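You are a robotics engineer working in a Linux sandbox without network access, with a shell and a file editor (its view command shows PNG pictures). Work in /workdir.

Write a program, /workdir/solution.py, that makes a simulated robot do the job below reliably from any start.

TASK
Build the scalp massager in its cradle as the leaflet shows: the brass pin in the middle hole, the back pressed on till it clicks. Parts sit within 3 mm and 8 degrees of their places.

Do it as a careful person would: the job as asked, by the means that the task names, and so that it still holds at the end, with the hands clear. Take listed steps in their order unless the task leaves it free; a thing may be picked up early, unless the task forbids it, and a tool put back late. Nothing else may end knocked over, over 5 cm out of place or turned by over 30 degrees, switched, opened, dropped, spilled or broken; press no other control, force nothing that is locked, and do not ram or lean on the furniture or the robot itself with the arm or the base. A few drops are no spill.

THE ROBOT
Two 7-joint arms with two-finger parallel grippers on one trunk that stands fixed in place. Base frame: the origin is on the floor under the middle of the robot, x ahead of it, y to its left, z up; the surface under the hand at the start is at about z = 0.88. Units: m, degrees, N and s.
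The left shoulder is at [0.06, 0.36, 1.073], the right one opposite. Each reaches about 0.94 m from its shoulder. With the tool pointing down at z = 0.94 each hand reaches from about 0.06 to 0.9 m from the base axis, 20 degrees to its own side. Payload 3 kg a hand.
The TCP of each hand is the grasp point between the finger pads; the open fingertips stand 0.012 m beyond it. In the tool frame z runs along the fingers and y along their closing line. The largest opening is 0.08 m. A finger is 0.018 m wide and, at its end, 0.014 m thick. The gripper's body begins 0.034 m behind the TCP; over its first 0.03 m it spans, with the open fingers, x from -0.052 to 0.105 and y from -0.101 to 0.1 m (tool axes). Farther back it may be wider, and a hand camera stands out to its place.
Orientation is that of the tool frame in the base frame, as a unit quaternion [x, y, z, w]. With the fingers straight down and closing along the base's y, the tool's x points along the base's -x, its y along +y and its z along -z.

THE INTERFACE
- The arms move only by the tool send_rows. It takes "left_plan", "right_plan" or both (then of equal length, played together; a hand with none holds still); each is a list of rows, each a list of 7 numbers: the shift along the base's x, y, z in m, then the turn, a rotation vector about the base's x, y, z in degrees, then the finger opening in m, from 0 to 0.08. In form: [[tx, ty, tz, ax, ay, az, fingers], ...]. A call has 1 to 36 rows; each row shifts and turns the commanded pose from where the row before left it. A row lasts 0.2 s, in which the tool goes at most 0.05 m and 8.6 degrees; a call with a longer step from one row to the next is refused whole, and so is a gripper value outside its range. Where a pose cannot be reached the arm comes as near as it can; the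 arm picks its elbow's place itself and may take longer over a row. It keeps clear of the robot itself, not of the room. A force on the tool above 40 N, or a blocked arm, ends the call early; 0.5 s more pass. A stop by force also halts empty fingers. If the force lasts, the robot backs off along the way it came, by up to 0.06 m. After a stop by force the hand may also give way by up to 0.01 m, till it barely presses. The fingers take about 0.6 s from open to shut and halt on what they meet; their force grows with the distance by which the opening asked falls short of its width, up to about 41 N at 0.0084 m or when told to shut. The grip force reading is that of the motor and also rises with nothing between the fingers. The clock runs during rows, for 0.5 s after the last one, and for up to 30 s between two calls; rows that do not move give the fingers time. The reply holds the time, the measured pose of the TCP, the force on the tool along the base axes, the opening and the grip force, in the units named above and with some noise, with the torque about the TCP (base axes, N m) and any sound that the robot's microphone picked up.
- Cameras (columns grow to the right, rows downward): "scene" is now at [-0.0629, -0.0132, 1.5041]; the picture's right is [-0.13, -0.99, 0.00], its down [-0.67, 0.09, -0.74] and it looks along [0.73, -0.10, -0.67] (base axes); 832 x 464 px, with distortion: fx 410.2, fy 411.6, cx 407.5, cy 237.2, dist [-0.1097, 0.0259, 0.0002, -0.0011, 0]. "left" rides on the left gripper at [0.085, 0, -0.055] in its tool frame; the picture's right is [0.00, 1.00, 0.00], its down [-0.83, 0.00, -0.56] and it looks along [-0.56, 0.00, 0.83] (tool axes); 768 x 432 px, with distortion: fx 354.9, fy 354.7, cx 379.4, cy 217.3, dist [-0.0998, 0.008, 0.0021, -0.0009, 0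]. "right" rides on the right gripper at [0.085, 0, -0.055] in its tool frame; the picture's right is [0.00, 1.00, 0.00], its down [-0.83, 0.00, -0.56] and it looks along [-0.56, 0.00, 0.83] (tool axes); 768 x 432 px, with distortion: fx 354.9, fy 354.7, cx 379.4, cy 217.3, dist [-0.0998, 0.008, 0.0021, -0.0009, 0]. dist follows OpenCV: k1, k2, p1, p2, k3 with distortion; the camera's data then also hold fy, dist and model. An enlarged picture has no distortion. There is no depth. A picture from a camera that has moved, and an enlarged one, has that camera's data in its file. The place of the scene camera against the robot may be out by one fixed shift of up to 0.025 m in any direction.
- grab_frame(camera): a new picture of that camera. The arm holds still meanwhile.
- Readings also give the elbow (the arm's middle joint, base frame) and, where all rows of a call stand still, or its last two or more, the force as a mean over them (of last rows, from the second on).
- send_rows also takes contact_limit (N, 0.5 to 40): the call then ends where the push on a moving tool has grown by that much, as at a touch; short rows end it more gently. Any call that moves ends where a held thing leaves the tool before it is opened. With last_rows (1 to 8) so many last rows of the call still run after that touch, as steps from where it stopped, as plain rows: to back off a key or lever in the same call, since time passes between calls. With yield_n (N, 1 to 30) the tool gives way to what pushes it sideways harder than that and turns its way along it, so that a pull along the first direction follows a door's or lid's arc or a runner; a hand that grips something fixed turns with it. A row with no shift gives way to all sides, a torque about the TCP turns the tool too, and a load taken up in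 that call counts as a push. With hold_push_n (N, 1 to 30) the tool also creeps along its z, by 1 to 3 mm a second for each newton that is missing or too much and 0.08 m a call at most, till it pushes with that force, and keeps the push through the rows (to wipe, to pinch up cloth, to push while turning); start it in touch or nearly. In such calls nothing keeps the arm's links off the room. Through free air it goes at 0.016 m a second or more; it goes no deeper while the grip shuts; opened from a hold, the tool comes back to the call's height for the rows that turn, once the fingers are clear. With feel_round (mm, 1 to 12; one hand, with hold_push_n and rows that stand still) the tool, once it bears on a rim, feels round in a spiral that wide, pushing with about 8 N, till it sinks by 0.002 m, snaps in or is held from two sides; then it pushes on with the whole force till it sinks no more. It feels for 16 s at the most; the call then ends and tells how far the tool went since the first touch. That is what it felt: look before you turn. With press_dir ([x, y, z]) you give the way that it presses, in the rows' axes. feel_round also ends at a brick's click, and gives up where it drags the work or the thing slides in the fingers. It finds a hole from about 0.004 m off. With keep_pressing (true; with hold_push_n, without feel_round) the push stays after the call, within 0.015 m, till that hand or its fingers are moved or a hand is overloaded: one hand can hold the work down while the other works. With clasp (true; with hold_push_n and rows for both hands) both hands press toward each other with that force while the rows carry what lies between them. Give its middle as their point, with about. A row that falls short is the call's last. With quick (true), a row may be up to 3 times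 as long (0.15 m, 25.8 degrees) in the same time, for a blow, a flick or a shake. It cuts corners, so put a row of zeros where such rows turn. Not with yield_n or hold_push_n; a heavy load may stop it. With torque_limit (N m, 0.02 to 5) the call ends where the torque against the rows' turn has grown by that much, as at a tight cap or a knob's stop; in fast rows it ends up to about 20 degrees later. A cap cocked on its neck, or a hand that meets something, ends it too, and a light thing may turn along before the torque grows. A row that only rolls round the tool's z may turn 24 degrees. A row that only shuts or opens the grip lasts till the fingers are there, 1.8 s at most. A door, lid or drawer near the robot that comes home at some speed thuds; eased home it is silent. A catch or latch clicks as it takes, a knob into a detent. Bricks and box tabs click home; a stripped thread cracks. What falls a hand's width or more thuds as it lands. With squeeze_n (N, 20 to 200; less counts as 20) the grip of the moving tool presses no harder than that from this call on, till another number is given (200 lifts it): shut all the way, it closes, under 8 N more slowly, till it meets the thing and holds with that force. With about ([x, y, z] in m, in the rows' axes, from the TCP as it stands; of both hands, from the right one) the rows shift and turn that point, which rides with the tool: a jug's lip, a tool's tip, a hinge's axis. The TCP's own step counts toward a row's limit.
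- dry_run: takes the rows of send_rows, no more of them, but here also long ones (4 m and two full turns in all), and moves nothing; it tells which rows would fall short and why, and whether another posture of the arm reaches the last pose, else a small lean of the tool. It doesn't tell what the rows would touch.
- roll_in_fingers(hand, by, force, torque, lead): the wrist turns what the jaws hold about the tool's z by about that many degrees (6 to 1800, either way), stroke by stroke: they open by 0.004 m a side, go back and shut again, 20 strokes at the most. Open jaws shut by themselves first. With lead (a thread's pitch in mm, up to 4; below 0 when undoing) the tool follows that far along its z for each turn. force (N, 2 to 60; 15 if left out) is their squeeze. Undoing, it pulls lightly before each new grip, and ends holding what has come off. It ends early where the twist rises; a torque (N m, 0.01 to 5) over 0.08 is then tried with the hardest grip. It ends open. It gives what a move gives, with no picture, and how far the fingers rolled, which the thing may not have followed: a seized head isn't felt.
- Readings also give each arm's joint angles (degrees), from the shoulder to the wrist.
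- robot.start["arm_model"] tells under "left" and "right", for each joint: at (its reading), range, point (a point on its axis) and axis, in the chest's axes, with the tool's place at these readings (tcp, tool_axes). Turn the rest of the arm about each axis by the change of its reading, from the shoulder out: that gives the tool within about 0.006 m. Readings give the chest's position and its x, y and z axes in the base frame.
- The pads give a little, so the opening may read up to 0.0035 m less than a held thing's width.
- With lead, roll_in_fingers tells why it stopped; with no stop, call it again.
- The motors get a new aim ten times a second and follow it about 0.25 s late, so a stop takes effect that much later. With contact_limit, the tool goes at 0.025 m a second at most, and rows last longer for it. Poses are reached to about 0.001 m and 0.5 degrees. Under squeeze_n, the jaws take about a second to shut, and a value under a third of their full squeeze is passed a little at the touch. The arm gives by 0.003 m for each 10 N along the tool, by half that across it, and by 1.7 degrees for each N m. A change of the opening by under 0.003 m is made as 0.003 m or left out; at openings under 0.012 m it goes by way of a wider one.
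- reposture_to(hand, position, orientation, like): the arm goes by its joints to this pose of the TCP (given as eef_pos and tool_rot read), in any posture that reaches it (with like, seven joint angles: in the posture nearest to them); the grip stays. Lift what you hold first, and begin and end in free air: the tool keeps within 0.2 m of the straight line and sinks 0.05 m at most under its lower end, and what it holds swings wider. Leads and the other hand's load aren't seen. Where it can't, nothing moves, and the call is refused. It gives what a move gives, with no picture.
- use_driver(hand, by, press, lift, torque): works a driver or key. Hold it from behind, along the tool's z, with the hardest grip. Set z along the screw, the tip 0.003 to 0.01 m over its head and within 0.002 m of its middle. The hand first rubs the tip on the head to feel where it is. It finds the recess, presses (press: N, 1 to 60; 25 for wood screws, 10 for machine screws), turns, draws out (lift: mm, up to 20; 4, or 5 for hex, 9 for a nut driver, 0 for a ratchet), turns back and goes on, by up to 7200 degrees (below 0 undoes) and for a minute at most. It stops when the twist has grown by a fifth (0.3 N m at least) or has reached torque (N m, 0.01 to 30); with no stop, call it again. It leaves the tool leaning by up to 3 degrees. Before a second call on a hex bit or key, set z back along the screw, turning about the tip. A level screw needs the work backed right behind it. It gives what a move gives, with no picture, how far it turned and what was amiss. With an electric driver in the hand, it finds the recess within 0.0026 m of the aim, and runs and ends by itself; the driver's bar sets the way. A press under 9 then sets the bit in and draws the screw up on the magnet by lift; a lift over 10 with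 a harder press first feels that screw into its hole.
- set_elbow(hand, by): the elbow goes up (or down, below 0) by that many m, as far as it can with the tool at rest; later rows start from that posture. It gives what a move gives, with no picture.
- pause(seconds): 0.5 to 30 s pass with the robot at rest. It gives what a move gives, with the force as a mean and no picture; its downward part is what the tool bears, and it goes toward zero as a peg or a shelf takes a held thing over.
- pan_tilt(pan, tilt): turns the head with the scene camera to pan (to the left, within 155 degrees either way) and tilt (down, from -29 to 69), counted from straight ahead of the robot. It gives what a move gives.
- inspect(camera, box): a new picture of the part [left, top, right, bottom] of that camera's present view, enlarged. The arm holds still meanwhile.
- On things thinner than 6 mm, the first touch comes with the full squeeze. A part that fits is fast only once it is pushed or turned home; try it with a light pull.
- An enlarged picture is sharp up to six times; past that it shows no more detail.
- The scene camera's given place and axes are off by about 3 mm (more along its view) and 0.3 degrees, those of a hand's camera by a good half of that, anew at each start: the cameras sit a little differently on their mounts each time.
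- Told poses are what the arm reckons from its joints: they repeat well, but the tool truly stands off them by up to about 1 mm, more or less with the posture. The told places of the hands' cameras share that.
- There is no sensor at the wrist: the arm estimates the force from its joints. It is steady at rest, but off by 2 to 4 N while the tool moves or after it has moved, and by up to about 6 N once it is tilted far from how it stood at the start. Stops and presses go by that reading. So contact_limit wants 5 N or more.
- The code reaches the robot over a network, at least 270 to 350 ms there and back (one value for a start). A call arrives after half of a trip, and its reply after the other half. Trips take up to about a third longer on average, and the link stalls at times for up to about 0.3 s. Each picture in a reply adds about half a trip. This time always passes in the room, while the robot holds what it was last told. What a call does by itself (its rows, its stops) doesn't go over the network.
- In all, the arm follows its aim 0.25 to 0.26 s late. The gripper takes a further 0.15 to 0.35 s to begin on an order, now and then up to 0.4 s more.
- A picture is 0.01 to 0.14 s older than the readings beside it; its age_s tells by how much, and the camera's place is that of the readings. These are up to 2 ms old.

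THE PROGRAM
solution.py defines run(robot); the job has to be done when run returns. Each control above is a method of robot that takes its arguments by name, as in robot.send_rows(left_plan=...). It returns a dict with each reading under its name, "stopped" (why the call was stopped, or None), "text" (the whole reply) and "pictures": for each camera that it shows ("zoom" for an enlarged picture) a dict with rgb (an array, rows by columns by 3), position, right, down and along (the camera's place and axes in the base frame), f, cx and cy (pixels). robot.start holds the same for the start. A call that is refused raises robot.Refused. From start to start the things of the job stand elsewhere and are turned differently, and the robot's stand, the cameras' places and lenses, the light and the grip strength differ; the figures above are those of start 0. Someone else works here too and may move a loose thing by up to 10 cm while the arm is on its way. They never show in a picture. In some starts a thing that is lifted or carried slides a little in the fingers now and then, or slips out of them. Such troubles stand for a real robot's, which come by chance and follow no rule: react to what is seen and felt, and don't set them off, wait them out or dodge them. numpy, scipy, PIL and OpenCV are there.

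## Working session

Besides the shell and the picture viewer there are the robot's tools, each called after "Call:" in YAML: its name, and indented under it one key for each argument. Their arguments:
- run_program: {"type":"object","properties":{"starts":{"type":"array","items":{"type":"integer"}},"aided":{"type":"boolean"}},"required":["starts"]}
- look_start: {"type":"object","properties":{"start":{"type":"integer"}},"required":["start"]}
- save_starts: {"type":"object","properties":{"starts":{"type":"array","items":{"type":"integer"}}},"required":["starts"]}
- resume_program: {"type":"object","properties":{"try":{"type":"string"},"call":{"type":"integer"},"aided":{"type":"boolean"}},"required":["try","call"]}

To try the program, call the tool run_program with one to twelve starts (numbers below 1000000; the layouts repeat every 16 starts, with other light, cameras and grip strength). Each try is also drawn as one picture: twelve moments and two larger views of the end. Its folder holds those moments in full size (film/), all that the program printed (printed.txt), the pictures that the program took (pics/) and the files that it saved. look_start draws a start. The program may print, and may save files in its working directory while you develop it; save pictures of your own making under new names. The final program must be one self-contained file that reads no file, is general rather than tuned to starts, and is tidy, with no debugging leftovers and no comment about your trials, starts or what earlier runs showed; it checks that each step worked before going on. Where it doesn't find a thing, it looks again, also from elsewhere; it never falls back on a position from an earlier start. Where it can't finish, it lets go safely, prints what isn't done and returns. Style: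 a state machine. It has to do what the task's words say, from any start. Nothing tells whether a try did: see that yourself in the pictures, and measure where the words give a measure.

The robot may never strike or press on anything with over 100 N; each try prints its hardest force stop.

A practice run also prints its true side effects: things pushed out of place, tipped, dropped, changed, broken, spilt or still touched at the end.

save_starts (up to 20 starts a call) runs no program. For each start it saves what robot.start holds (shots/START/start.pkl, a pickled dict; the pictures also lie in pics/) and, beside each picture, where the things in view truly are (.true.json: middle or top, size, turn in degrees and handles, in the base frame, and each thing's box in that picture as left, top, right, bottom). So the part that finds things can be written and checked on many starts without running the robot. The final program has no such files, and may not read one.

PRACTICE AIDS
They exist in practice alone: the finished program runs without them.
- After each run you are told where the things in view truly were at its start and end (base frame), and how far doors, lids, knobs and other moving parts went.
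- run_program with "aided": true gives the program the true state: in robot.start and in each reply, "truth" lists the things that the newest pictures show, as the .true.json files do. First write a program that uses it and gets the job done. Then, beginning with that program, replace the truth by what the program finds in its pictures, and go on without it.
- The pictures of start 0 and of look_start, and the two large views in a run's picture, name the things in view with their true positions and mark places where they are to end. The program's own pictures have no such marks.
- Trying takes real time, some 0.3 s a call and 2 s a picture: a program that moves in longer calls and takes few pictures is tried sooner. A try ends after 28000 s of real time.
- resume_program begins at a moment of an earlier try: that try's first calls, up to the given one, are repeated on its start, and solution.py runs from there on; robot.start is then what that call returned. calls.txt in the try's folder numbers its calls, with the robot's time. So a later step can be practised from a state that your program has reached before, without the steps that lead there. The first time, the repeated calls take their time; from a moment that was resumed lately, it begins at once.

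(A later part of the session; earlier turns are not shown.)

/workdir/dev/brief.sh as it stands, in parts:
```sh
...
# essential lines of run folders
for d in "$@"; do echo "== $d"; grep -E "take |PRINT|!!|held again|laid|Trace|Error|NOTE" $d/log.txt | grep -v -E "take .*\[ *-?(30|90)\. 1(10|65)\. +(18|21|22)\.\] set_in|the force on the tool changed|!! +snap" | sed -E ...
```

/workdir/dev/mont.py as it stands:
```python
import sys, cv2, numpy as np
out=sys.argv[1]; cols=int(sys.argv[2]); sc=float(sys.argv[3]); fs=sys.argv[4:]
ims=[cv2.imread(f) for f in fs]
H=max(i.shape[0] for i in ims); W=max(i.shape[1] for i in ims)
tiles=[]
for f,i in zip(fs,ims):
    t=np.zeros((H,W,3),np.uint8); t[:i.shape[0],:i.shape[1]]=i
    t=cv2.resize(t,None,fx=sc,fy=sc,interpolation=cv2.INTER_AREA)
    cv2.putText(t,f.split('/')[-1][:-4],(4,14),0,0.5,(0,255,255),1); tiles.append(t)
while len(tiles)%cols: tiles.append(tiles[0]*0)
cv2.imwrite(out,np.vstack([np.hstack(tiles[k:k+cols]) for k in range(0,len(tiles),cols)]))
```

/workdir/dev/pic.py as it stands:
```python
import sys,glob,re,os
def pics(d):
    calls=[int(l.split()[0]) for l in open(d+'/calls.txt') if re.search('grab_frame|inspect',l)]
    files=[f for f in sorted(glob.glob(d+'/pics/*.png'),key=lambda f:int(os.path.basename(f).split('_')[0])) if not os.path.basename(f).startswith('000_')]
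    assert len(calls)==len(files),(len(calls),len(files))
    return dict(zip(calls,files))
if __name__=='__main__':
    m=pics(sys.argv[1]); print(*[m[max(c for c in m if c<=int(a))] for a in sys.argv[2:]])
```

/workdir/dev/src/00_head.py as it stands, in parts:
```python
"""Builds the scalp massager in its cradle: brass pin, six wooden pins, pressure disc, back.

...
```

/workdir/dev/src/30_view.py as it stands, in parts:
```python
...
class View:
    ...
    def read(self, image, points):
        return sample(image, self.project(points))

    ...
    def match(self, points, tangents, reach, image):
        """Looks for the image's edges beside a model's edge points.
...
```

View /workdir/runs/018_start2/film.png

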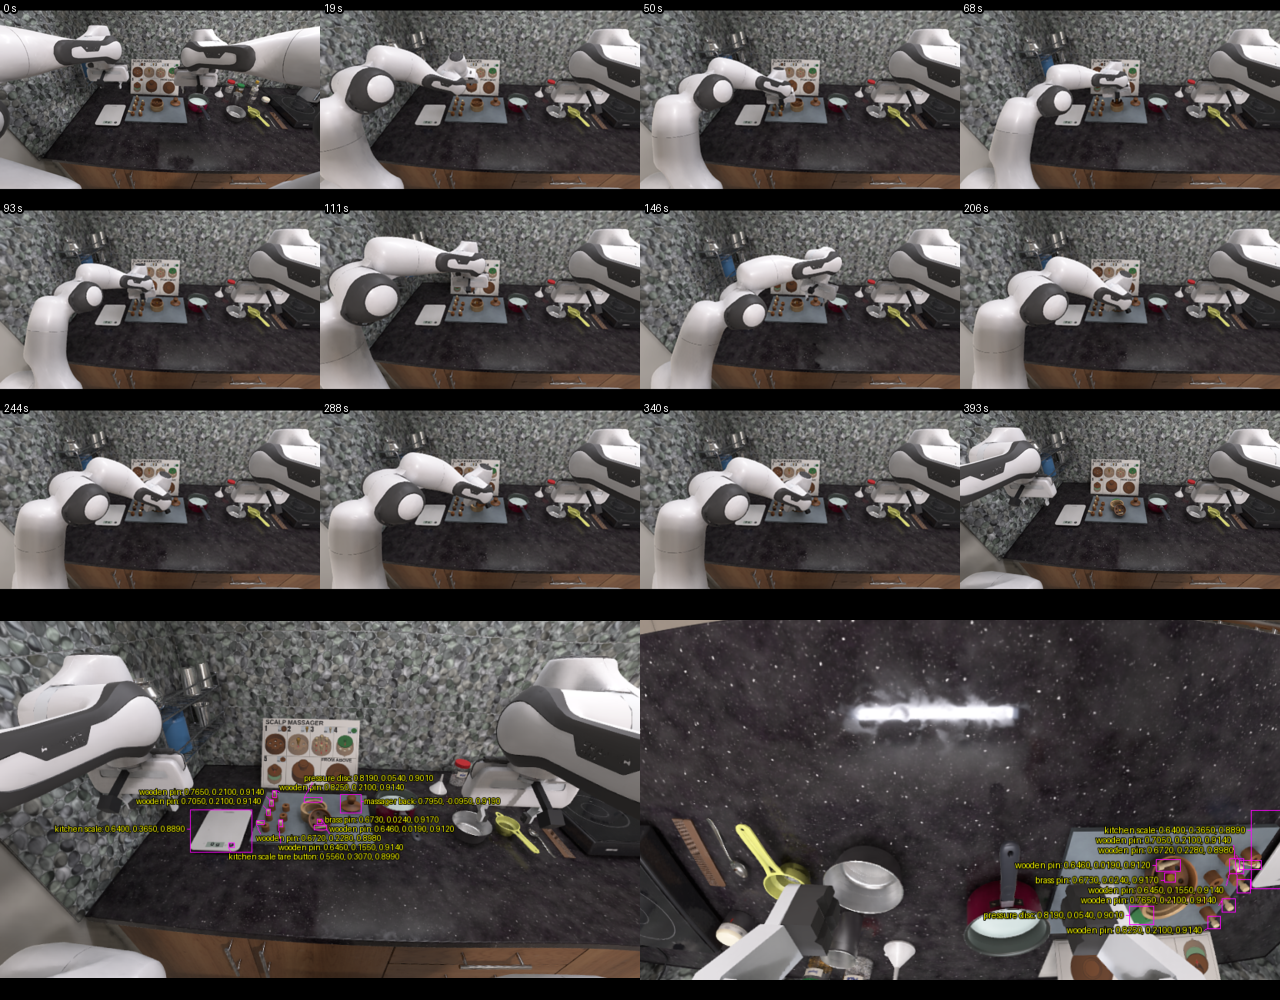

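```bash
cd /workdir; for s in 0 12 13 14; do echo == $s; grep -E "take |PRINT|!!|held again|laid|Trace|Error|NOTE|nudge|width|down " runs/018_start$s/log.txt | grep -v "no longer in the fingers" | sed -E 's/\. +/ /g; s/\[ +/[/g; s/\.\]/]/g; s/wooden pin/wood/; s/; the commanded pose.*//' | grep -v -E "down 0.0 lag \[-?0\.[0-9] +-?0\.[0-9] +-?[01]\.[0-9]\]|width 0.013[0-9]|set_in|> " | cut -c1-110 | head -44; done
```

```text
== 0
61.6 21 NOTE drop [-5 -4 0] 1.0
63.0 22 PRINT Setback: test drop
112.3 44 take brass pin [12 10 45] lay_down [18 -0 0] 14 2.5 [38 45 -9 70 7 65 47]
146.8 49 width 0.0077
168.9 56 laid 0.0 [-81 -20 16] [-157 -1 -0]
273.4 91 down 0.0 lag [0.3 0.3 1 ] [0.2 1.2 0.2]
325.8 111 NOTE drop [3 -17 0] 1.0
327.3 112 PRINT Setback: test drop
375.2 134 PRINT The wood lies where neither hand can take it.
447.6 154 take wood [4 -16 45] lay_down [6 -12 0] 34 0.8 [33 56 0 48 7 86 38]
481.6 158 down 0.0 lag [0 0.3 0.5] [1 0.7 0.2]
487.4 159 width 0.0185
489.8 160 PRINT Setback: the fingers did not close on the wood
538.9 183 PRINT The wood lies where neither hand can take it.
538.9 183 take nudge [-2 -16 66] [165 -0 0] [16 9 0]
580.2 187 nudge down 0.0 [0.1 1.5 3.3]
582.6 188 nudged None [1 0.2 -0.6]
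673.9 218 NOTE drop [-2 -24 0] 1.0
675.2 219 PRINT Setback: test drop
720.6 241 PRINT The wood lies where neither hand can take it.
788.1 261 take wood [18 18 46] lay_down [-54 -0 0] 23 -0.2 [34 54 -4 55 3 72 -23]
823.1 265    !! stopped in row 17 (left hand): the force on the tool changed by as much as  None
823.1 265 down 8.2 lag [0.5 -0.5  8.2] [1.2 1.8 1.8]
823.1 265 PRINT Setback: the fingers met something above the wood
873.1 288 take wood [18 18 46] lay_down [134 -0 0] 27 0.4 [19 55 24 55 -21 73 -186]
911.3 292    !! stopped in row 18 (left hand): the force on the tool changed by as much as  None
911.3 292 down 5.7 lag [0.8 -0.2  5.7] [1.2 0.9 0.6]
911.3 292 PRINT Setback: the fingers met something above the wood
967.0 316 PRINT The wood lies where neither hand can take it.
1039.9 339 PRINT The wood lies where neither hand can take it.
1039.9 339 take nudge [1 -12 65] [150 -0 0] [18 0 0]
1085.0 343 nudge down 0.0 [-3.3 -0.9  5.8]
1086.6 344    !! stopped in row 4 (right hand): the force on the tool changed by as much as  None
1086.6 344 nudged stopped in row 4 (right hand): the force on the tool changed by as much as was asked
1139.4 368 PRINT The wood lies where neither hand can take it.
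1139.4 368 take nudge [0 -18 65] [105 -0 0] [16 9 0]
1183.2 372    !! stopped in row 8 (right hand): the force on the tool changed by as much as  None
1183.2 372 nudge down 2.6 [-2.3  0.2  1.4]
1185.6 373 nudged None [-8.2 -4.4  1.3]
1235.9 396 PRINT The wood lies where neither hand can take it.
1235.9 396 take nudge [2 -18 65] [90 -0 0] [9 16 0]
1279.0 400 nudge down 0.0 [-2.4 -0.8  4 ]
1281.4 401 nudged None [-7.9 -7.9  2 ]
1331.3 424 take wood [16 19 46] lay_down [-39 -0 0] 27 0.4 [28 39 -4 80 3 61 63]
== 12
50.2 17 down 0.0 lag [0.4 -0.7  1 ] [-1.1 -1.2  0.6]
90.7 34 down 0.0 lag [-0.1  0.2 -1 ] [0 -0.1  1.9]
100.0 37 NOTE drop [4 -4 0] 1.0
101.4 38 PRINT Setback: test drop
151.5 61 take wood [18 4 46] lay_down [-75 12 0] 28 0.0 [12 37 16 88 -0 49 -51]
190.3 66 width 0.0126
193.9 67 PRINT Setback: the wood did not come up
382.1 124 PRINT Not done: wood, pressure disc, back.
383.9 125    !! stopped in row 5 (left hand): the force on the tool changed by as much as w None
== 13
31.5 15 take brass pin [-38 93 6] lay_down [-122 -0 0] 44 2.0 [11 33 20 99 -14 50 -85]
59.8 20 width 0.0372
62.2 21    !! stopped in row 9 (left hand): the held thing left the tool; the commanded p None
62.2 21 PRINT Setback: the brass pin did not come up
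117.5 45 take brass pin [-62 85 6] lay_down [-82 -0 0] 23 4.0 [21 30 11 102 -7 49 -47]
149.4 50 width 0.013
168.4 56 laid 0.0 [-119 39 14] [-157 -0 -0]
226.1 74 width 0.013
236.1 77 held again 0.79 [-0.8 -0.5  2.2] [-1.2 -1.2  2.5]
281.4 94 NOTE drop [0 13 0] 1.0
283.0 95 PRINT Setback: test drop
333.8 118 take wood [22 10 46] lay_down [-69 -0 0] 23 -0.4 [25 55 15 53 -13 73 -31]
365.5 122    !! stopped in row 7 (left hand): the force on the tool changed by as much as w None
365.5 122 down 22.7 lag [0.1 -0.1 22.7] [-0.7 -0.4  0.5]
365.5 122 PRINT Setback: the fingers met something above the wood
419.5 146 take wood [22 10 46] lay_down [-62 12 0] 27 -0.4 [29 44 4 74 4 52 -32]
459.4 151 width 0.0176
461.7 152 PRINT Setback: the fingers did not close on the wood
513.3 175 take wood [15 17 47] lay_down [-42 12 0] 28 -0.6 [29 42 4 78 -1 49 -10]
547.4 179 down 0.0 lag [0.2 -0 0.2] [-0.2  0.4  0.4]
549.3 180 width 0.0181
552.1 181 PRINT Setback: the fingers did not close on the wood
603.4 204 take nudge [8 13 66] [-120 -0 0] [9 -16 0]
631.5 208    !! stopped in row 7 (left hand): the force on the tool changed by as much as w None
631.5 208 nudge down 2.1 [0.1 0.3 2.5]
634.0 209 nudged None [2.3 -1.8  0.3]
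686.4 232 PRINT The wood lies where neither hand can take it.
686.4 232 take nudge [16 9 66] [30 -0 0] [-0 -18 0]
720.0 236 nudge down 0.0 [0.8 -0.2  2.7]
722.5 237 nudged None [-2.2  0.1  4.8]
772.2 260 take wood [3 22 45] lay_down [4 -0 0] 28 0.8 [31 37 2 83 -1 60 37]
802.9 264 down 0.0 lag [0 -0.1  0 ] [0.7 -0.6  0.5]
804.3 265 width 0.0109
808.0 266 PRINT Setback: the wood did not come up
958.8 311 PRINT Not done: wood, pressure disc, back.
961.7 312    !! stopped in row 10 (left hand): the force on the tool changed by as much as  None
== 14
60.7 21 NOTE drop [6 -12 0] 1.0
62.1 22 PRINT Setback: test drop
112.6 45 take brass pin [0 6 45] lay_down [-73 -0 0] 19 2.6 [14 33 14 91 -9 57 -42]
152.5 50 width 0.013
171.5 56 laid 0.0 [-99 -0 16] [22 2 -0]
270.3 91 down 0.0 lag [0.5 -0.3 -1 ] [-2.7  0.8  2 ]
278.8 94    !! stopped in row 11 (left hand): the held thing left the tool; the commanded  None
278.8 94 PRINT Setback: the left arm was stopped on its way (stopped in row 11 (left hand): the held thing lef
406.1 138 down 0.0 lag [-0.1 -0 -0.6] [-1.7  0.5  3.4]
458.2 158 NOTE drop [-5 -7 0] 1.0
459.4 159 PRINT Setback: test drop
501.4 179 take wood [-9 -11 52] lay_down [37 -24 0] 23 4.6 [31 43 -14 72 30 82 48]
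568.5 191 laid 0.0 [-100 -0 16] [-158 -44 0]
637.1 211 NOTE drop [-7 2 0] 0.1
638.3 212 PRINT Setback: test drop
691.9 236 take wood [-4 -14 45] lay_down [-31 -0 0] 38 3.0 [34 30 -6 95 4 55 -5]
735.7 241 width 0.0121
739.3 242 PRINT Setback: the wood did not come up
891.9 289 PRINT Not done: wood, pressure disc, back.
895.1 290    !! stopped in row 11 (left hand): the force on the tool changed by as much as  None
```

```bash
cd /workdir; python3 dev/mont.py dev/m0.png 2 0.9 $(python3 dev/pic.py runs/018_start2 64) $(python3 dev/pic.py runs/018_start12 63) $(python3 dev/pic.py runs/018_start13 262) $(python3 dev/pic.py runs/018_start14 238); for a in "12 6[5-7]" "13 26[4-6]" "14 24[0-2]"; do set -- $a; grep -E "^[0-9.]+ $2 +CALL" runs/018_start$1/detail.txt | sed -E 's/left_joint.*//; s/left_//g' | cut -c1-330; done
```

```text
188.9 65   CALL send_rows 19 {'contact_limit': 6.0} t: 188.9 | eef_pos: [0.7145, 0.0323, 0.9463] | tool_rot: [0.606, 0.789, -0.061, 0.086] | ft_force: [-0.7, -0.3, 2.3] | wrist_torque: [-0.22, -0.23, -0.02] | grip_width: 0.0278 | finger_force: 0.1 | 
190.3 66   CALL send_rows 1 {'squeeze_n': 30} t: 190.3 | eef_pos: [0.7187, 0.0379, 0.949] | tool_rot: [0.609, 0.786, -0.059, 0.084] | ft_force: [8.5, 8.3, 3.2] | mean force: [5.43, 5.2, 2.91] | wrist_torque: [-0.15, 0.01, -0.45] | grip_width: 0.0126 | finger_force: 31.2 | 
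193.9 67   CALL send_rows 14 {'contact_limit': 15.0} t: 193.9 | eef_pos: [0.7141, 0.0319, 0.9916] | tool_rot: [0.606, 0.789, -0.061, 0.082] | ft_force: [-0.5, 0.3, -1.6] | wrist_torque: [-0.39, -0.23, -0.01] | grip_width: 0.0048 | finger_force: 30.7 | 
802.9 264   CALL send_rows 20 {'contact_limit': 6.0} t: 802.9 | eef_pos: [0.6651, -0.0292, 0.9454] | tool_rot: [-0.032, 0.999, -0.002, -0.002] | ft_force: [0.7, -0.6, 0.5] | wrist_torque: [0.05, 0.1, 0.08] | grip_width: 0.0281 | finger_force: 0.1 | 
804.3 265   CALL send_rows 1 {'squeeze_n': 30} t: 804.3 | eef_pos: [0.6679, -0.0242, 0.9469] | tool_rot: [-0.038, 0.999, 0.0, 0.002] | ft_force: [2.6, 7.6, 2.2] | mean force: [1.96, 4.39, 1.39] | wrist_torque: [-0.02, -0.02, 0.41] | grip_width: 0.0109 | finger_force: 33.2 | 
808.0 266   CALL send_rows 14 {'contact_limit': 15.0} t: 808.0 | eef_pos: [0.6653, -0.0291, 0.991] | tool_rot: [-0.032, 0.999, -0.001, 0.0] | ft_force: [0.7, 1.2, -2.5] | wrist_torque: [-0.14, 0.04, 0.06] | grip_width: 0.0048 | finger_force: 33.7 | 
733.0 240   CALL send_rows 19 {'contact_limit': 6.0} t: 733.0 | eef_pos: [0.6561, 0.0355, 0.9466] | tool_rot: [0.267, 0.964, 0.002, 0.001] | ft_force: [-0.9, -1.6, 2.1] | wrist_torque: [0.32, 0.03, 0.09] | grip_width: 0.0381 | finger_force: 0.0 | 
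735.7 241   CALL send_rows 1 {'squeeze_n': 30} t: 735.7 | eef_pos: [0.6535, 0.0285, 0.9483] | tool_rot: [0.28, 0.96, -0.003, 0.001] | ft_force: [-4.4, -11.9, 2.3] | mean force: [-3.57, -7.74, 2.01] | wrist_torque: [-0.04, 0.12, -0.55] | grip_width: 0.0121 | finger_force: 24.7 | 
739.3 242   CALL send_rows 14 {'contact_limit': 15.0} t: 739.3 | eef_pos: [0.6559, 0.0356, 0.9922] | tool_rot: [0.271, 0.963, -0.001, -0.001] | ft_force: [-2.0, -0.9, 0.3] | wrist_torque: [0.29, 0.0, -0.15] | grip_width: 0.0048 | finger_force: 24.9 | 
```

View /workdir/dev/m0.png

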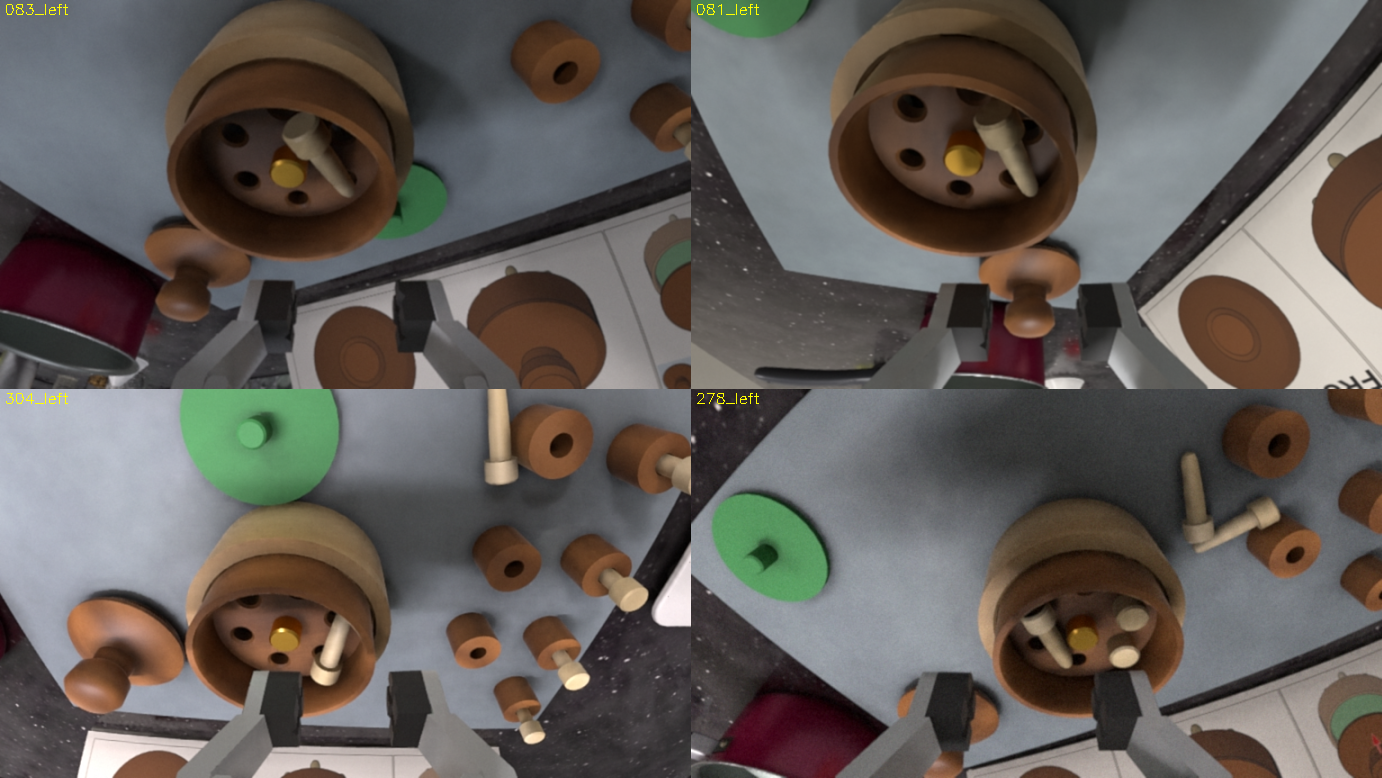

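```bash
cd /workdir; ls runs | sed 's/_start.*//' | uniq -c | tr '\n' ' '; echo; python3 - <<'E'
import glob,re,os
for d in sorted(glob.glob('runs/01[0-8]_*')+glob.glob('runs/00[5-9]_*')):
    f=d+'/log.txt'
    if not os.path.exists(f): continue
    L=open(f).read().splitlines(); tw=None; out=[]; picks=0
    for i,l in enumerate(L):
        m=re.match(r'([\d.]+) (\d+) (.*)',l)
        if not m: continue
        t=float(m[1]); s=m[3]
        if s.startswith('width'): tw=t; picks+=1
        if s.startswith('take'): what=s[5:10]
        if '!!' in s and 'left the tool' in s:
            nxt=next((x for x in L[i:] if ' take ' in x),'')
            out.append(f"pick{picks} {what} +{t-tw:.1f}s -> {re.sub(' +',' ',nxt.split('take')[-1])[:32]}")
    if out: print(d[5:],picks,'|'.join(out))
E
```

```text
      1 002       1 004       1 005       1 006       1 007       1 008       1 009       2 010       8 011       1 012       4 013       1 014       6 015       8 016      10 017       6 018 
012_start12 13 pick4 woode +6.4s ->  wooden pin [-30. 165. 22.] set_|pick8 woode +12.1s ->  wooden pin [-77. -1. 6.] lay_do
013_start3 15 pick1 brass +21.6s ->  pressure disc [-165. -105. 6.] |pick10 woode +23.0s ->  wooden pin [-48. -75. 6.] set_i
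015_start7 14 pick4 woode +2.8s ->  wooden pin [ 14. 124. 5.] lay_d|pick5 woode +2.1s ->  wooden pin [-61. 90. 5.] lay_do|pick6 woode +7.7s ->  wooden pin [-49. 44. 6.] lay_do|pick10 woode +16.7s ->  wooden pin [-100. -84. 6.] lay_
016_start10 13 pick7 woode +6.8s ->  wooden pin [141. 151. 5.] lay_d
016_start11 12 pick9 woode +5.8s ->  wooden pin [-90. -9. 6.] set_in
016_start14 13 pick7 woode +5.3s ->  wooden pin [-102. 2. 6.] set_in|pick12 back  +3.3s ->  back [ 60. -139. 26.] set_in [-
017_start113 15 pick11 woode +8.2s ->  wooden pin [25. 84. 6.] lay_dow
017_start117 14 pick7 woode +6.5s ->  wooden pin [-126. 147. 5.] lay_|pick13 back  +7.1s ->  back [ 36. -83. 27.] set_in [59
017_start125 12 pick8 woode +11.6s ->  wooden pin [-74. 78. 5.] lay_do
018_start13 7 pick1 brass +2.4s ->  brass pin [-62. 85. 6.] lay_dow
018_start14 10 pick4 woode +6.6s ->  wooden pin [ 30. 165. 22.] set_
```

```bash
cd /workdir; python3 - <<'E'
import glob,re,os
import numpy as np
for d in sorted(glob.glob('runs/01[0-8]_*')):
    f=d+'/detail.txt'
    if not os.path.exists(f): continue
    L=open(f).read().splitlines(); seq=[]; take=''
    for l in L:
        m=re.match(r'([\d.]+) (\d+) (.*)',l)
        if not m: continue
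        s=m[3]
        if s.startswith('take'): take=re.sub(' +',' ',s)[5:48]
        if s.startswith('width'): seq=[]
        if s.startswith('board'): b=np.array(re.findall(r'-?[\d.]+',s)[:3],float)
        if 'CALL send_rows' in s:
            p=re.search(r'eef_pos: \[([^\]]*)\]',s); n=s.split()[2]
            seq.append(n)
            if 'left the tool' in s or 'held thing left' in s:
                row=re.search(r'row (\d+)',s)[1]
                print(d[5:],take,'| calls',seq,'row',row,'at',np.round(np.array(p[1].split(','),float)*1000-b) if p else s[:200])
E
```

```text
013_start3 brass pin [-36. 87. 5.] lay_down [-73. -0.  | calls ['13', '36', '19', '2'] row 2 at [-80.  -1.  61.]
013_start3 wooden pin [-70. 112. 5.] lay_down [-79. -0 | calls ['13', '26', '22', '5', '17'] row 7 at [ -80. -101.   37.]
015_start7 wooden pin [ 17. 126. 5.] lay_down [-111. - | calls ['14'] row 11 at [ 26. 139.  50.]
015_start7 wooden pin [ 14. 124. 5.] lay_down [80. -0. | calls ['14'] row 8 at [ 24. 143.  37.]
015_start7 wooden pin [-61. 90. 5.] lay_down [-9. -0.  | calls ['14', '22'] row 10 at [-70.  32. 109.]
015_start7 wooden pin [-31. -51. 6.] lay_down [-126. - | calls ['14', '23', '36'] row 14 at [ -77. -107.  107.]
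016_start10 wooden pin [137. 155. 5.] lay_down [-11. -0 | calls ['14', '36'] row 6 at [135. 153. 109.]
016_start11 wooden pin [-95. -2. 6.] set_in [-134. -52. | calls ['14', '22'] row 7 at [-104.  -16.  125.]
016_start14 wooden pin [-106. -1. 6.] set_in [-139. -53 | calls ['14', '24'] row 5 at [-122.  -14.  119.]
016_start14 back [ 60. -140. 26.] set_in [-35. 20. -0.] | calls ['14'] row 13 at [  59. -139.   92.]
017_start113 wooden pin [14. 64. 5.] lay_down [79. -0. 0 | calls ['14', '36'] row 10 at [  5.  64. 106.]
017_start117 wooden pin [ 90. 165. 22.] set_in [158. -19 | calls ['14', '16'] row 11 at [ 44.  50. 124.]
017_start117 back [ 60. -140. 27.] set_in [150. -5. -0.] | calls ['14', '15'] row 11 at [ 20. -44. 146.]
017_start125 wooden pin [-88. 90. 5.] lay_down [-72. -0. | calls ['14', '36'] row 21 at [-84.  70. 106.]
018_start13 brass pin [-38. 93. 6.] lay_down [-122. -0. | calls ['14'] row 9 at [-37.  95.  39.]
018_start14 wooden pin [-90. 110. 21.] set_in [-119. -1 | calls ['14', '14'] row 11 at [-16.  40. 124.]
```

```bash
cd /workdir; cat runs/01[5-7]_*/log.txt | grep PRINT | sed -E 's/^[0-9.]+ [0-9]+ PRINT //; s/row [0-9]+/row N/; s/[0-9]+ mm/N mm/' | cut -c1-110 | sort | uniq -c | sort -rn; grep -l "not where" runs/*/log.txt; cat dev/state.py dev/rechoose.py dev/ed.py; python3 dev/mont.py dev/m0.png 2 1.0 runs/018_start2/film/08_244s.png runs/018_start2/film/11_393s.png; python3 -c "
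import cv2
a=cv2.imread('/workdir/dev/m0.png'); print(a.shape)"
```

```text
     19 The massager is built and its back has clicked home.
      8 Setback: the left arm was stopped on its way (stopped in row N (left hand): the held thing left the tool; the 
      8 Setback: a wooden pin does not show in its place
      5 Setback: a brass pin does not show in its place
      4 Setback: the fingers did not close on the wooden pin
      3 Setback: the left arm was stopped on its way (stopped in row N (left hand): the force on the tool passed its l
      3 Setback: a back does not show in its place
      3 Not done: wooden pin, pressure disc, back.
      2 The wooden pin lies where neither hand can take it.
      2 Setback: the wooden pin is no longer in the fingers
      2 Setback: the wooden pin did not come up
      2 Setback: the left arm was stopped on its way (stopped in row N (left hand): the arm was blocked (forearm on so
      2 Setback: the hand could not get to the places to look from
      2 No wooden pin is in sight; looking again.
      1 There is no room to lay the wooden pin down.
      1 Setback: the right arm was stopped on its way (stopped in row N (right hand): the held thing left the tool; th
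      1 Setback: the pressure disc is not where it was seen
      1 Setback: the hand could not get above the head
      1 Setback: the fingers met something above the wooden pin
      1 Setback: the fingers met something above the brass pin
      1 Setback: the brass pin is not where it was seen
      1 Setback: the back did not come up
      1 No brass pin is in sight; looking again.
runs/013_start2/log.txt
runs/015_start6/log.txt
runs/017_start114/log.txt
from data import *
import time
np.set_printoptions(precision=1,suppress=True,linewidth=170)
MM=0.001
def state(f):
    d=pickle.load(open(f,'rb')); board=S.Board(*d['board'])
    cl=S.Clutter.__new__(S.Clutter); cl.board,cl.height,cl.field=board,board.counter+24*MM,d['clutter']
    sh={s.name:s for s in (S.WOOD,S.BRASS,S.DISC,S.BACK)}
    bench=S.Bench(board,cl,S.Body(S.HEAD,*d['head']),d['heading'],[S.Body(sh[n],f,a) for n,f,a in d['parts']])
    r=types.SimpleNamespace(start={'arm_model':d['model'],'chest position':d['chest'],'pictures':{'left':None,'right':None}})
    return bench,{s:S.Arm(r,s,d['readings']) for s in ('left','right')}
def desc(m): return 'None' if m is None else f'{S.attitude_angles(m.pose.R).round()} o{m.opening*1e3:.0f} c{m.clearance*1e3:.1f} J {np.degrees(m.joints).round()}'
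from state import *
import re,os
def rechoose(f):
    b,arms=state(f); d=pickle.load(open(f,'rb'))
    for a in arms.values(): a.raise_elbow=lambda: None
    job=S.Job(types.SimpleNamespace(start={'arm_model':d['model'],'chest position':d['chest'],'pictures':{'left':None,'right':None},**d['readings']}))
    job.arms=arms; job.arm=arms[d['side']]; job.bench=b; job.board=b.board; job.passed={S.BRASS,S.WOOD,S.DISC}
    job.switch_to=lambda arm: print('   switch to',arm.side)
    out=[]
    S.LOG=lambda *a,**k: out.append(' '.join(map(str,a)))
    t=time.time(); s=job.choose()
    if s.__name__=="plan_grasp": s()
    if job.move is not None:
        h=job.part.into(job.move.pose); out.append(f'top {(h.top/MM).round()} foot {(h.foot/MM).round()}')
    return re.sub(r'\.(?=[ \]])','',re.sub(r' +',' ',' | '.join(out)))+' %.0fs'%(time.time()-t)
if __name__=='__main__':
  for d in sys.argv[1:]:
    if d.endswith('pkl'): print(rechoose(d)); continue
    for l in open(d+'/log.txt'):
        if ' take ' in l and 'lay_down' in l:
            n=int(l.split()[1]); fs=[f for f in sorted(glob.glob(d+'/state*.pkl')) if int(f[-7:-4])<=n]
            print(d[-10:],re.sub(r'\.(?=[ \]])','',re.sub(r' +',' ',l.strip()))[:90]); print('     ->',rechoose(fs[-1]),flush=True)
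def edit(p,*pairs):
    p='/workdir/dev/src/'+p; s=open(p).read()
    for a,b in zip(pairs[::2],pairs[1::2]):
        assert s.count(a)==1,(p,s.count(a),a[:80])
        s=s.replace(a,b)
    open(p,'w').write(s)
def between(p,a,b,new):
    p='/workdir/dev/src/'+p; s=open(p).read()
    assert s.count(a)==1,(p,s.count(a),a); i=s.index(a); j=s.index(b,i+1) if b else len(s)
    open(p,'w').write(s[:i]+new+s[j:])
(400, 1280, 3)
```

```bash
cd /workdir; grep -B3 -A9 "not where" runs/017_start114/log.txt runs/015_start6/log.txt -h | cut -c1-140; grep -h -B3 "does not show" runs/01[67]*/log.txt | cut -c1-120 | head -60; python3 - <<'E'
import cv2,glob,json
for s in (2,12,13,14):
    print(s, sorted(glob.glob(f'/workdir/runs/018_start{s}/film/*'))[-1])
ims=[cv2.resize(cv2.imread(sorted(glob.glob(f'/workdir/runs/018_start{s}/film/*'))[-1])[130:290,180:460],None,fx=2.3,fy=2.3,interpolation=cv2.INTER_CUBIC) for s in (2,12,13,14)]
import numpy as np
cv2.imwrite('/workdir/dev/m0.png',np.vstack([np.hstack(ims[:2]),np.hstack(ims[2:])]))
E
```

```text
425.4 163 take pressure disc [84.  9.  9.] set_in [ 4. 10. -0.] 24 1.6 [ 19.  58.   7.  54. -12.  60.  31.]
425.4 163 > pick
447.3 165 hover 0.0 [-0. -0. -0.] lag [0. 0. 0.]
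447.3 165 PRINT Setback: the pressure disc is not where it was seen
447.3 165 > recover
454.2 167 > survey
505.5 189 back 2336 [0.75, 0.75]
505.5 189 pressure disc 6068 [0.86, 0.86]
505.5 189 brass pin usual 0.77
505.5 189 wooden pin usual 0.78
505.5 189 wooden pin usual 0.79
505.5 189 wooden pin usual 0.83
505.5 189 wooden pin usual 0.74
--
129.8 44 take brass pin [-73.  18.   5.] lay_down [166.  -0.   0.] 48 3.2 [  29.   25.   -0.  110.    0.   45. -166.]
129.8 44 > pick
148.5 46 hover 0.0 [-0.1 -0.   0. ] lag [0. 0. 0.]
148.5 46 PRINT Setback: the brass pin is not where it was seen
148.5 46 > recover
152.8 47 > survey
197.9 66 back 2329 [0.66, 0.67]
197.9 66 pressure disc 8975 [0.86, 0.86]
197.9 66 brass pin 153 [0.38, 0.87, 0.32, 0.33]
197.9 66 wooden pin usual 0.87
197.9 66 wooden pin usual 0.82
197.9 66 wooden pin usual 0.84
197.9 66 wooden pin usual 0.84
855.9 311   wooden pin -1.0 [0. 0. 0.]
855.9 311   pressure disc -1.0 [0. 0. 0.]
855.9 311   back 0.43 [-0.5  0.6  0.5]
855.9 311 PRINT Setback: a back does not show in its place
--
854.9 309   wooden pin -1.0 [0. 0. 0.]
854.9 309   pressure disc -1.0 [0. 0. 0.]
854.9 309   back 0.38 [-0.   0.4  0.6]
854.9 309 PRINT Setback: a back does not show in its place
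--
224.1 77 head [ 0.   0.3 31.8] 30.5
224.1 77   brass pin 0.5 [ 0.  -0.2 -0. ]
224.1 77   wooden pin 0.38 [-0.2 -0.4  0.1]
224.1 77 PRINT Setback: a wooden pin does not show in its place
--
370.0 131   brass pin 0.62 [ 0.  -0.2  0. ]
370.0 131   wooden pin 0.58 [-0.5 -0.4 -0.1]
370.0 131   wooden pin 0.43 [ 0.  -0.1 -0. ]
370.0 131 PRINT Setback: a wooden pin does not show in its place
--
520.7 185 view shift [ 0.   0.2 -0.2]
520.7 185 head [-0.1  0.2 31.8] 30.5
520.7 185   brass pin 0.0 [-0.1 -0.2  0. ]
520.7 185 PRINT Setback: a brass pin does not show in its place
--
713.5 248   wooden pin 0.66 [-0.   0.1  0. ]
713.5 248   wooden pin 0.63 [-0.3 -0.5 -0.1]
713.5 248   wooden pin 0.42 [ 0.1 -0.2  0. ]
713.5 248 PRINT Setback: a wooden pin does not show in its place
--
614.6 215 view shift [-0.  -0.1 -0.1]
614.6 215 head [-0.1  0.3 31.7] 29.5
614.6 215   brass pin 0.44 [ 0.  -0.2 -0. ]
614.6 215 PRINT Setback: a brass pin does not show in its place
--
392.3 144 view shift [ 0.3 -0.1  0.2]
392.3 144 head [ 0.3  0.2 31.8] 30.0
392.3 144   brass pin 0.0 [-0.2 -0.  -0.1]
392.3 144 PRINT Setback: a brass pin does not show in its place
--
838.0 303   wooden pin -1.0 [0. 0. 0.]
838.0 303   pressure disc -1.0 [0. 0. 0.]
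838.0 303   back 0.26 [-0.   0.2  0.3]
838.0 303 PRINT Setback: a back does not show in its place
2 /workdir/runs/018_start2/film/11_393s.png
12 /workdir/runs/018_start12/film/11_396s.png
13 /workdir/runs/018_start13/film/11_975s.png
14 /workdir/runs/018_start14/film/11_908s.png
```

View /workdir/dev/m0.png

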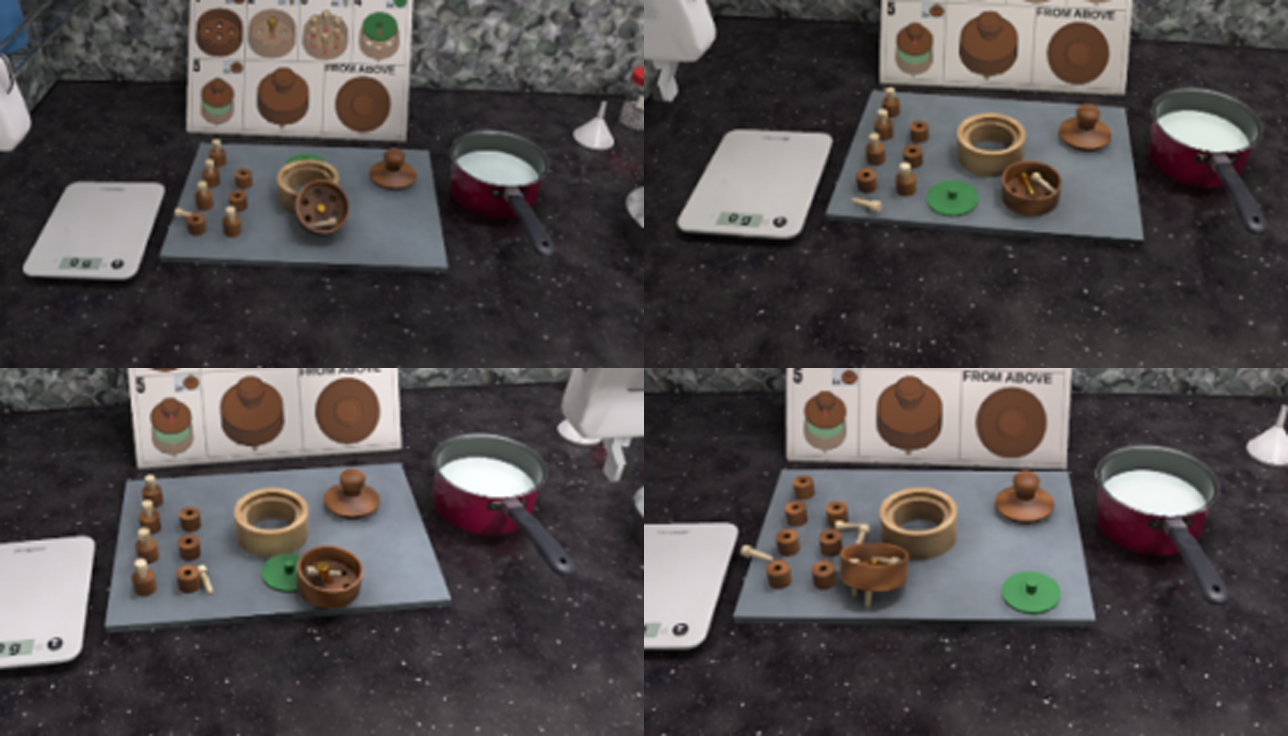

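```bash
cd /workdir; python3 - <<'E'
import glob,re,os
import numpy as np
rows=[]
for d in sorted(glob.glob('runs/01[5-8]_*')):
    L=open(d+'/detail.txt').read().splitlines(); prev=None; take=''
    for i,l in enumerate(L):
        if ' take ' in l: take=re.sub(' +',' ',l.split('take')[1])[:40]
        if 'CALL send_rows' in l:
            p=re.search(r'eef_pos: \[([^\]]*)\]',l); f=re.search(r'ft_force: \[([^\]]*)\]',l)
            if not p: continue
            cur=(np.array(p[1].split(','),float)*1000,np.array(f[1].split(','),float))
            if 'squeeze_n' in l and i+1<len(L) and 'width' in L[i+1]:
                bad=any('PRINT' in x for x in L[i+1:i+5])
                rows.append((np.linalg.norm(cur[0]-prev[0]),np.linalg.norm(cur[1]-prev[1]),bad,d[5:],take,L[i+1].split()[-1]))
            prev=cur
print(len(rows)); 
for r in sorted(rows,reverse=True)[:22]: print('%.1f %.1f'%r[:2],*r[2:])
print(np.percentile([r[0] for r in rows],[50,90,95]))
E
```

```text
325
8.6 12.1 True 018_start2  wooden pin [ 6. 14. 45.] lay_down [-31. 0.013
7.7 10.9 True 018_start14  wooden pin [ -4. -14. 45.] lay_down [-3 0.0121
7.5 12.6 True 018_start12  wooden pin [18. 4. 46.] lay_down [-75.  0.0126
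6.6 12.4 True 018_start0  wooden pin [ 4. -16. 45.] lay_down [ 6. 0.0185
5.9 8.6 True 018_start13  wooden pin [ 3. 22. 45.] lay_down [ 4.  0.0109
4.5 6.0 True 018_start13  wooden pin [22. 10. 46.] lay_down [-62. 0.0176
4.5 8.9 True 018_start13  wooden pin [15. 17. 47.] lay_down [-42. 0.0181
3.4 9.4 True 015_start7  wooden pin [ 17. 126. 5.] lay_down [-11 0.0076
3.2 11.4 True 018_start0  wooden pin [ 4. 17. 45.] lay_down [-19. 0.0176
2.9 7.7 True 018_start0  wooden pin [16. 19. 46.] lay_down [142. 0.0191
1.6 4.5 True 015_start7  wooden pin [ 14. 124. 5.] lay_down [80. 0.0061
1.4 2.8 False 017_start115  brass pin [-36. 87. 5.] lay_down [-74.  0.0371
1.4 0.7 False 017_start117  brass pin [-30. 110. 18.] lay_down [-17 0.0135
1.2 0.6 False 017_start114  brass pin [-30. 110. 18.] set_in [-172. 0.0131
1.2 0.6 False 017_start118  pressure disc [-85. -57. 9.] set_in [-1 0.0109
1.1 0.5 False 018_start15  wooden pin [-96. -69. 6.] set_in [-159. 0.0132
1.1 1.6 False 017_start116  wooden pin [139. 159. 5.] lay_down [12. 0.013
0.9 2.8 False 017_start117  wooden pin [ 30. 165. 22.] set_in [-33. 0.0134
0.9 2.5 False 016_start7  wooden pin [-72. 152. 5.] lay_down [65. 0.0129
0.9 2.1 False 016_start13  back [ 53. -117. 26.] set_in [-31. 30.  0.0342
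0.8 0.1 False 017_start125  wooden pin [-74. 78. 5.] lay_down [143. 0.013
0.8 0.9 False 017_start114  wooden pin [ 30. 165. 21.] set_in [172. 0.0134
[0.17320508 0.58309519 1.06274221]
```

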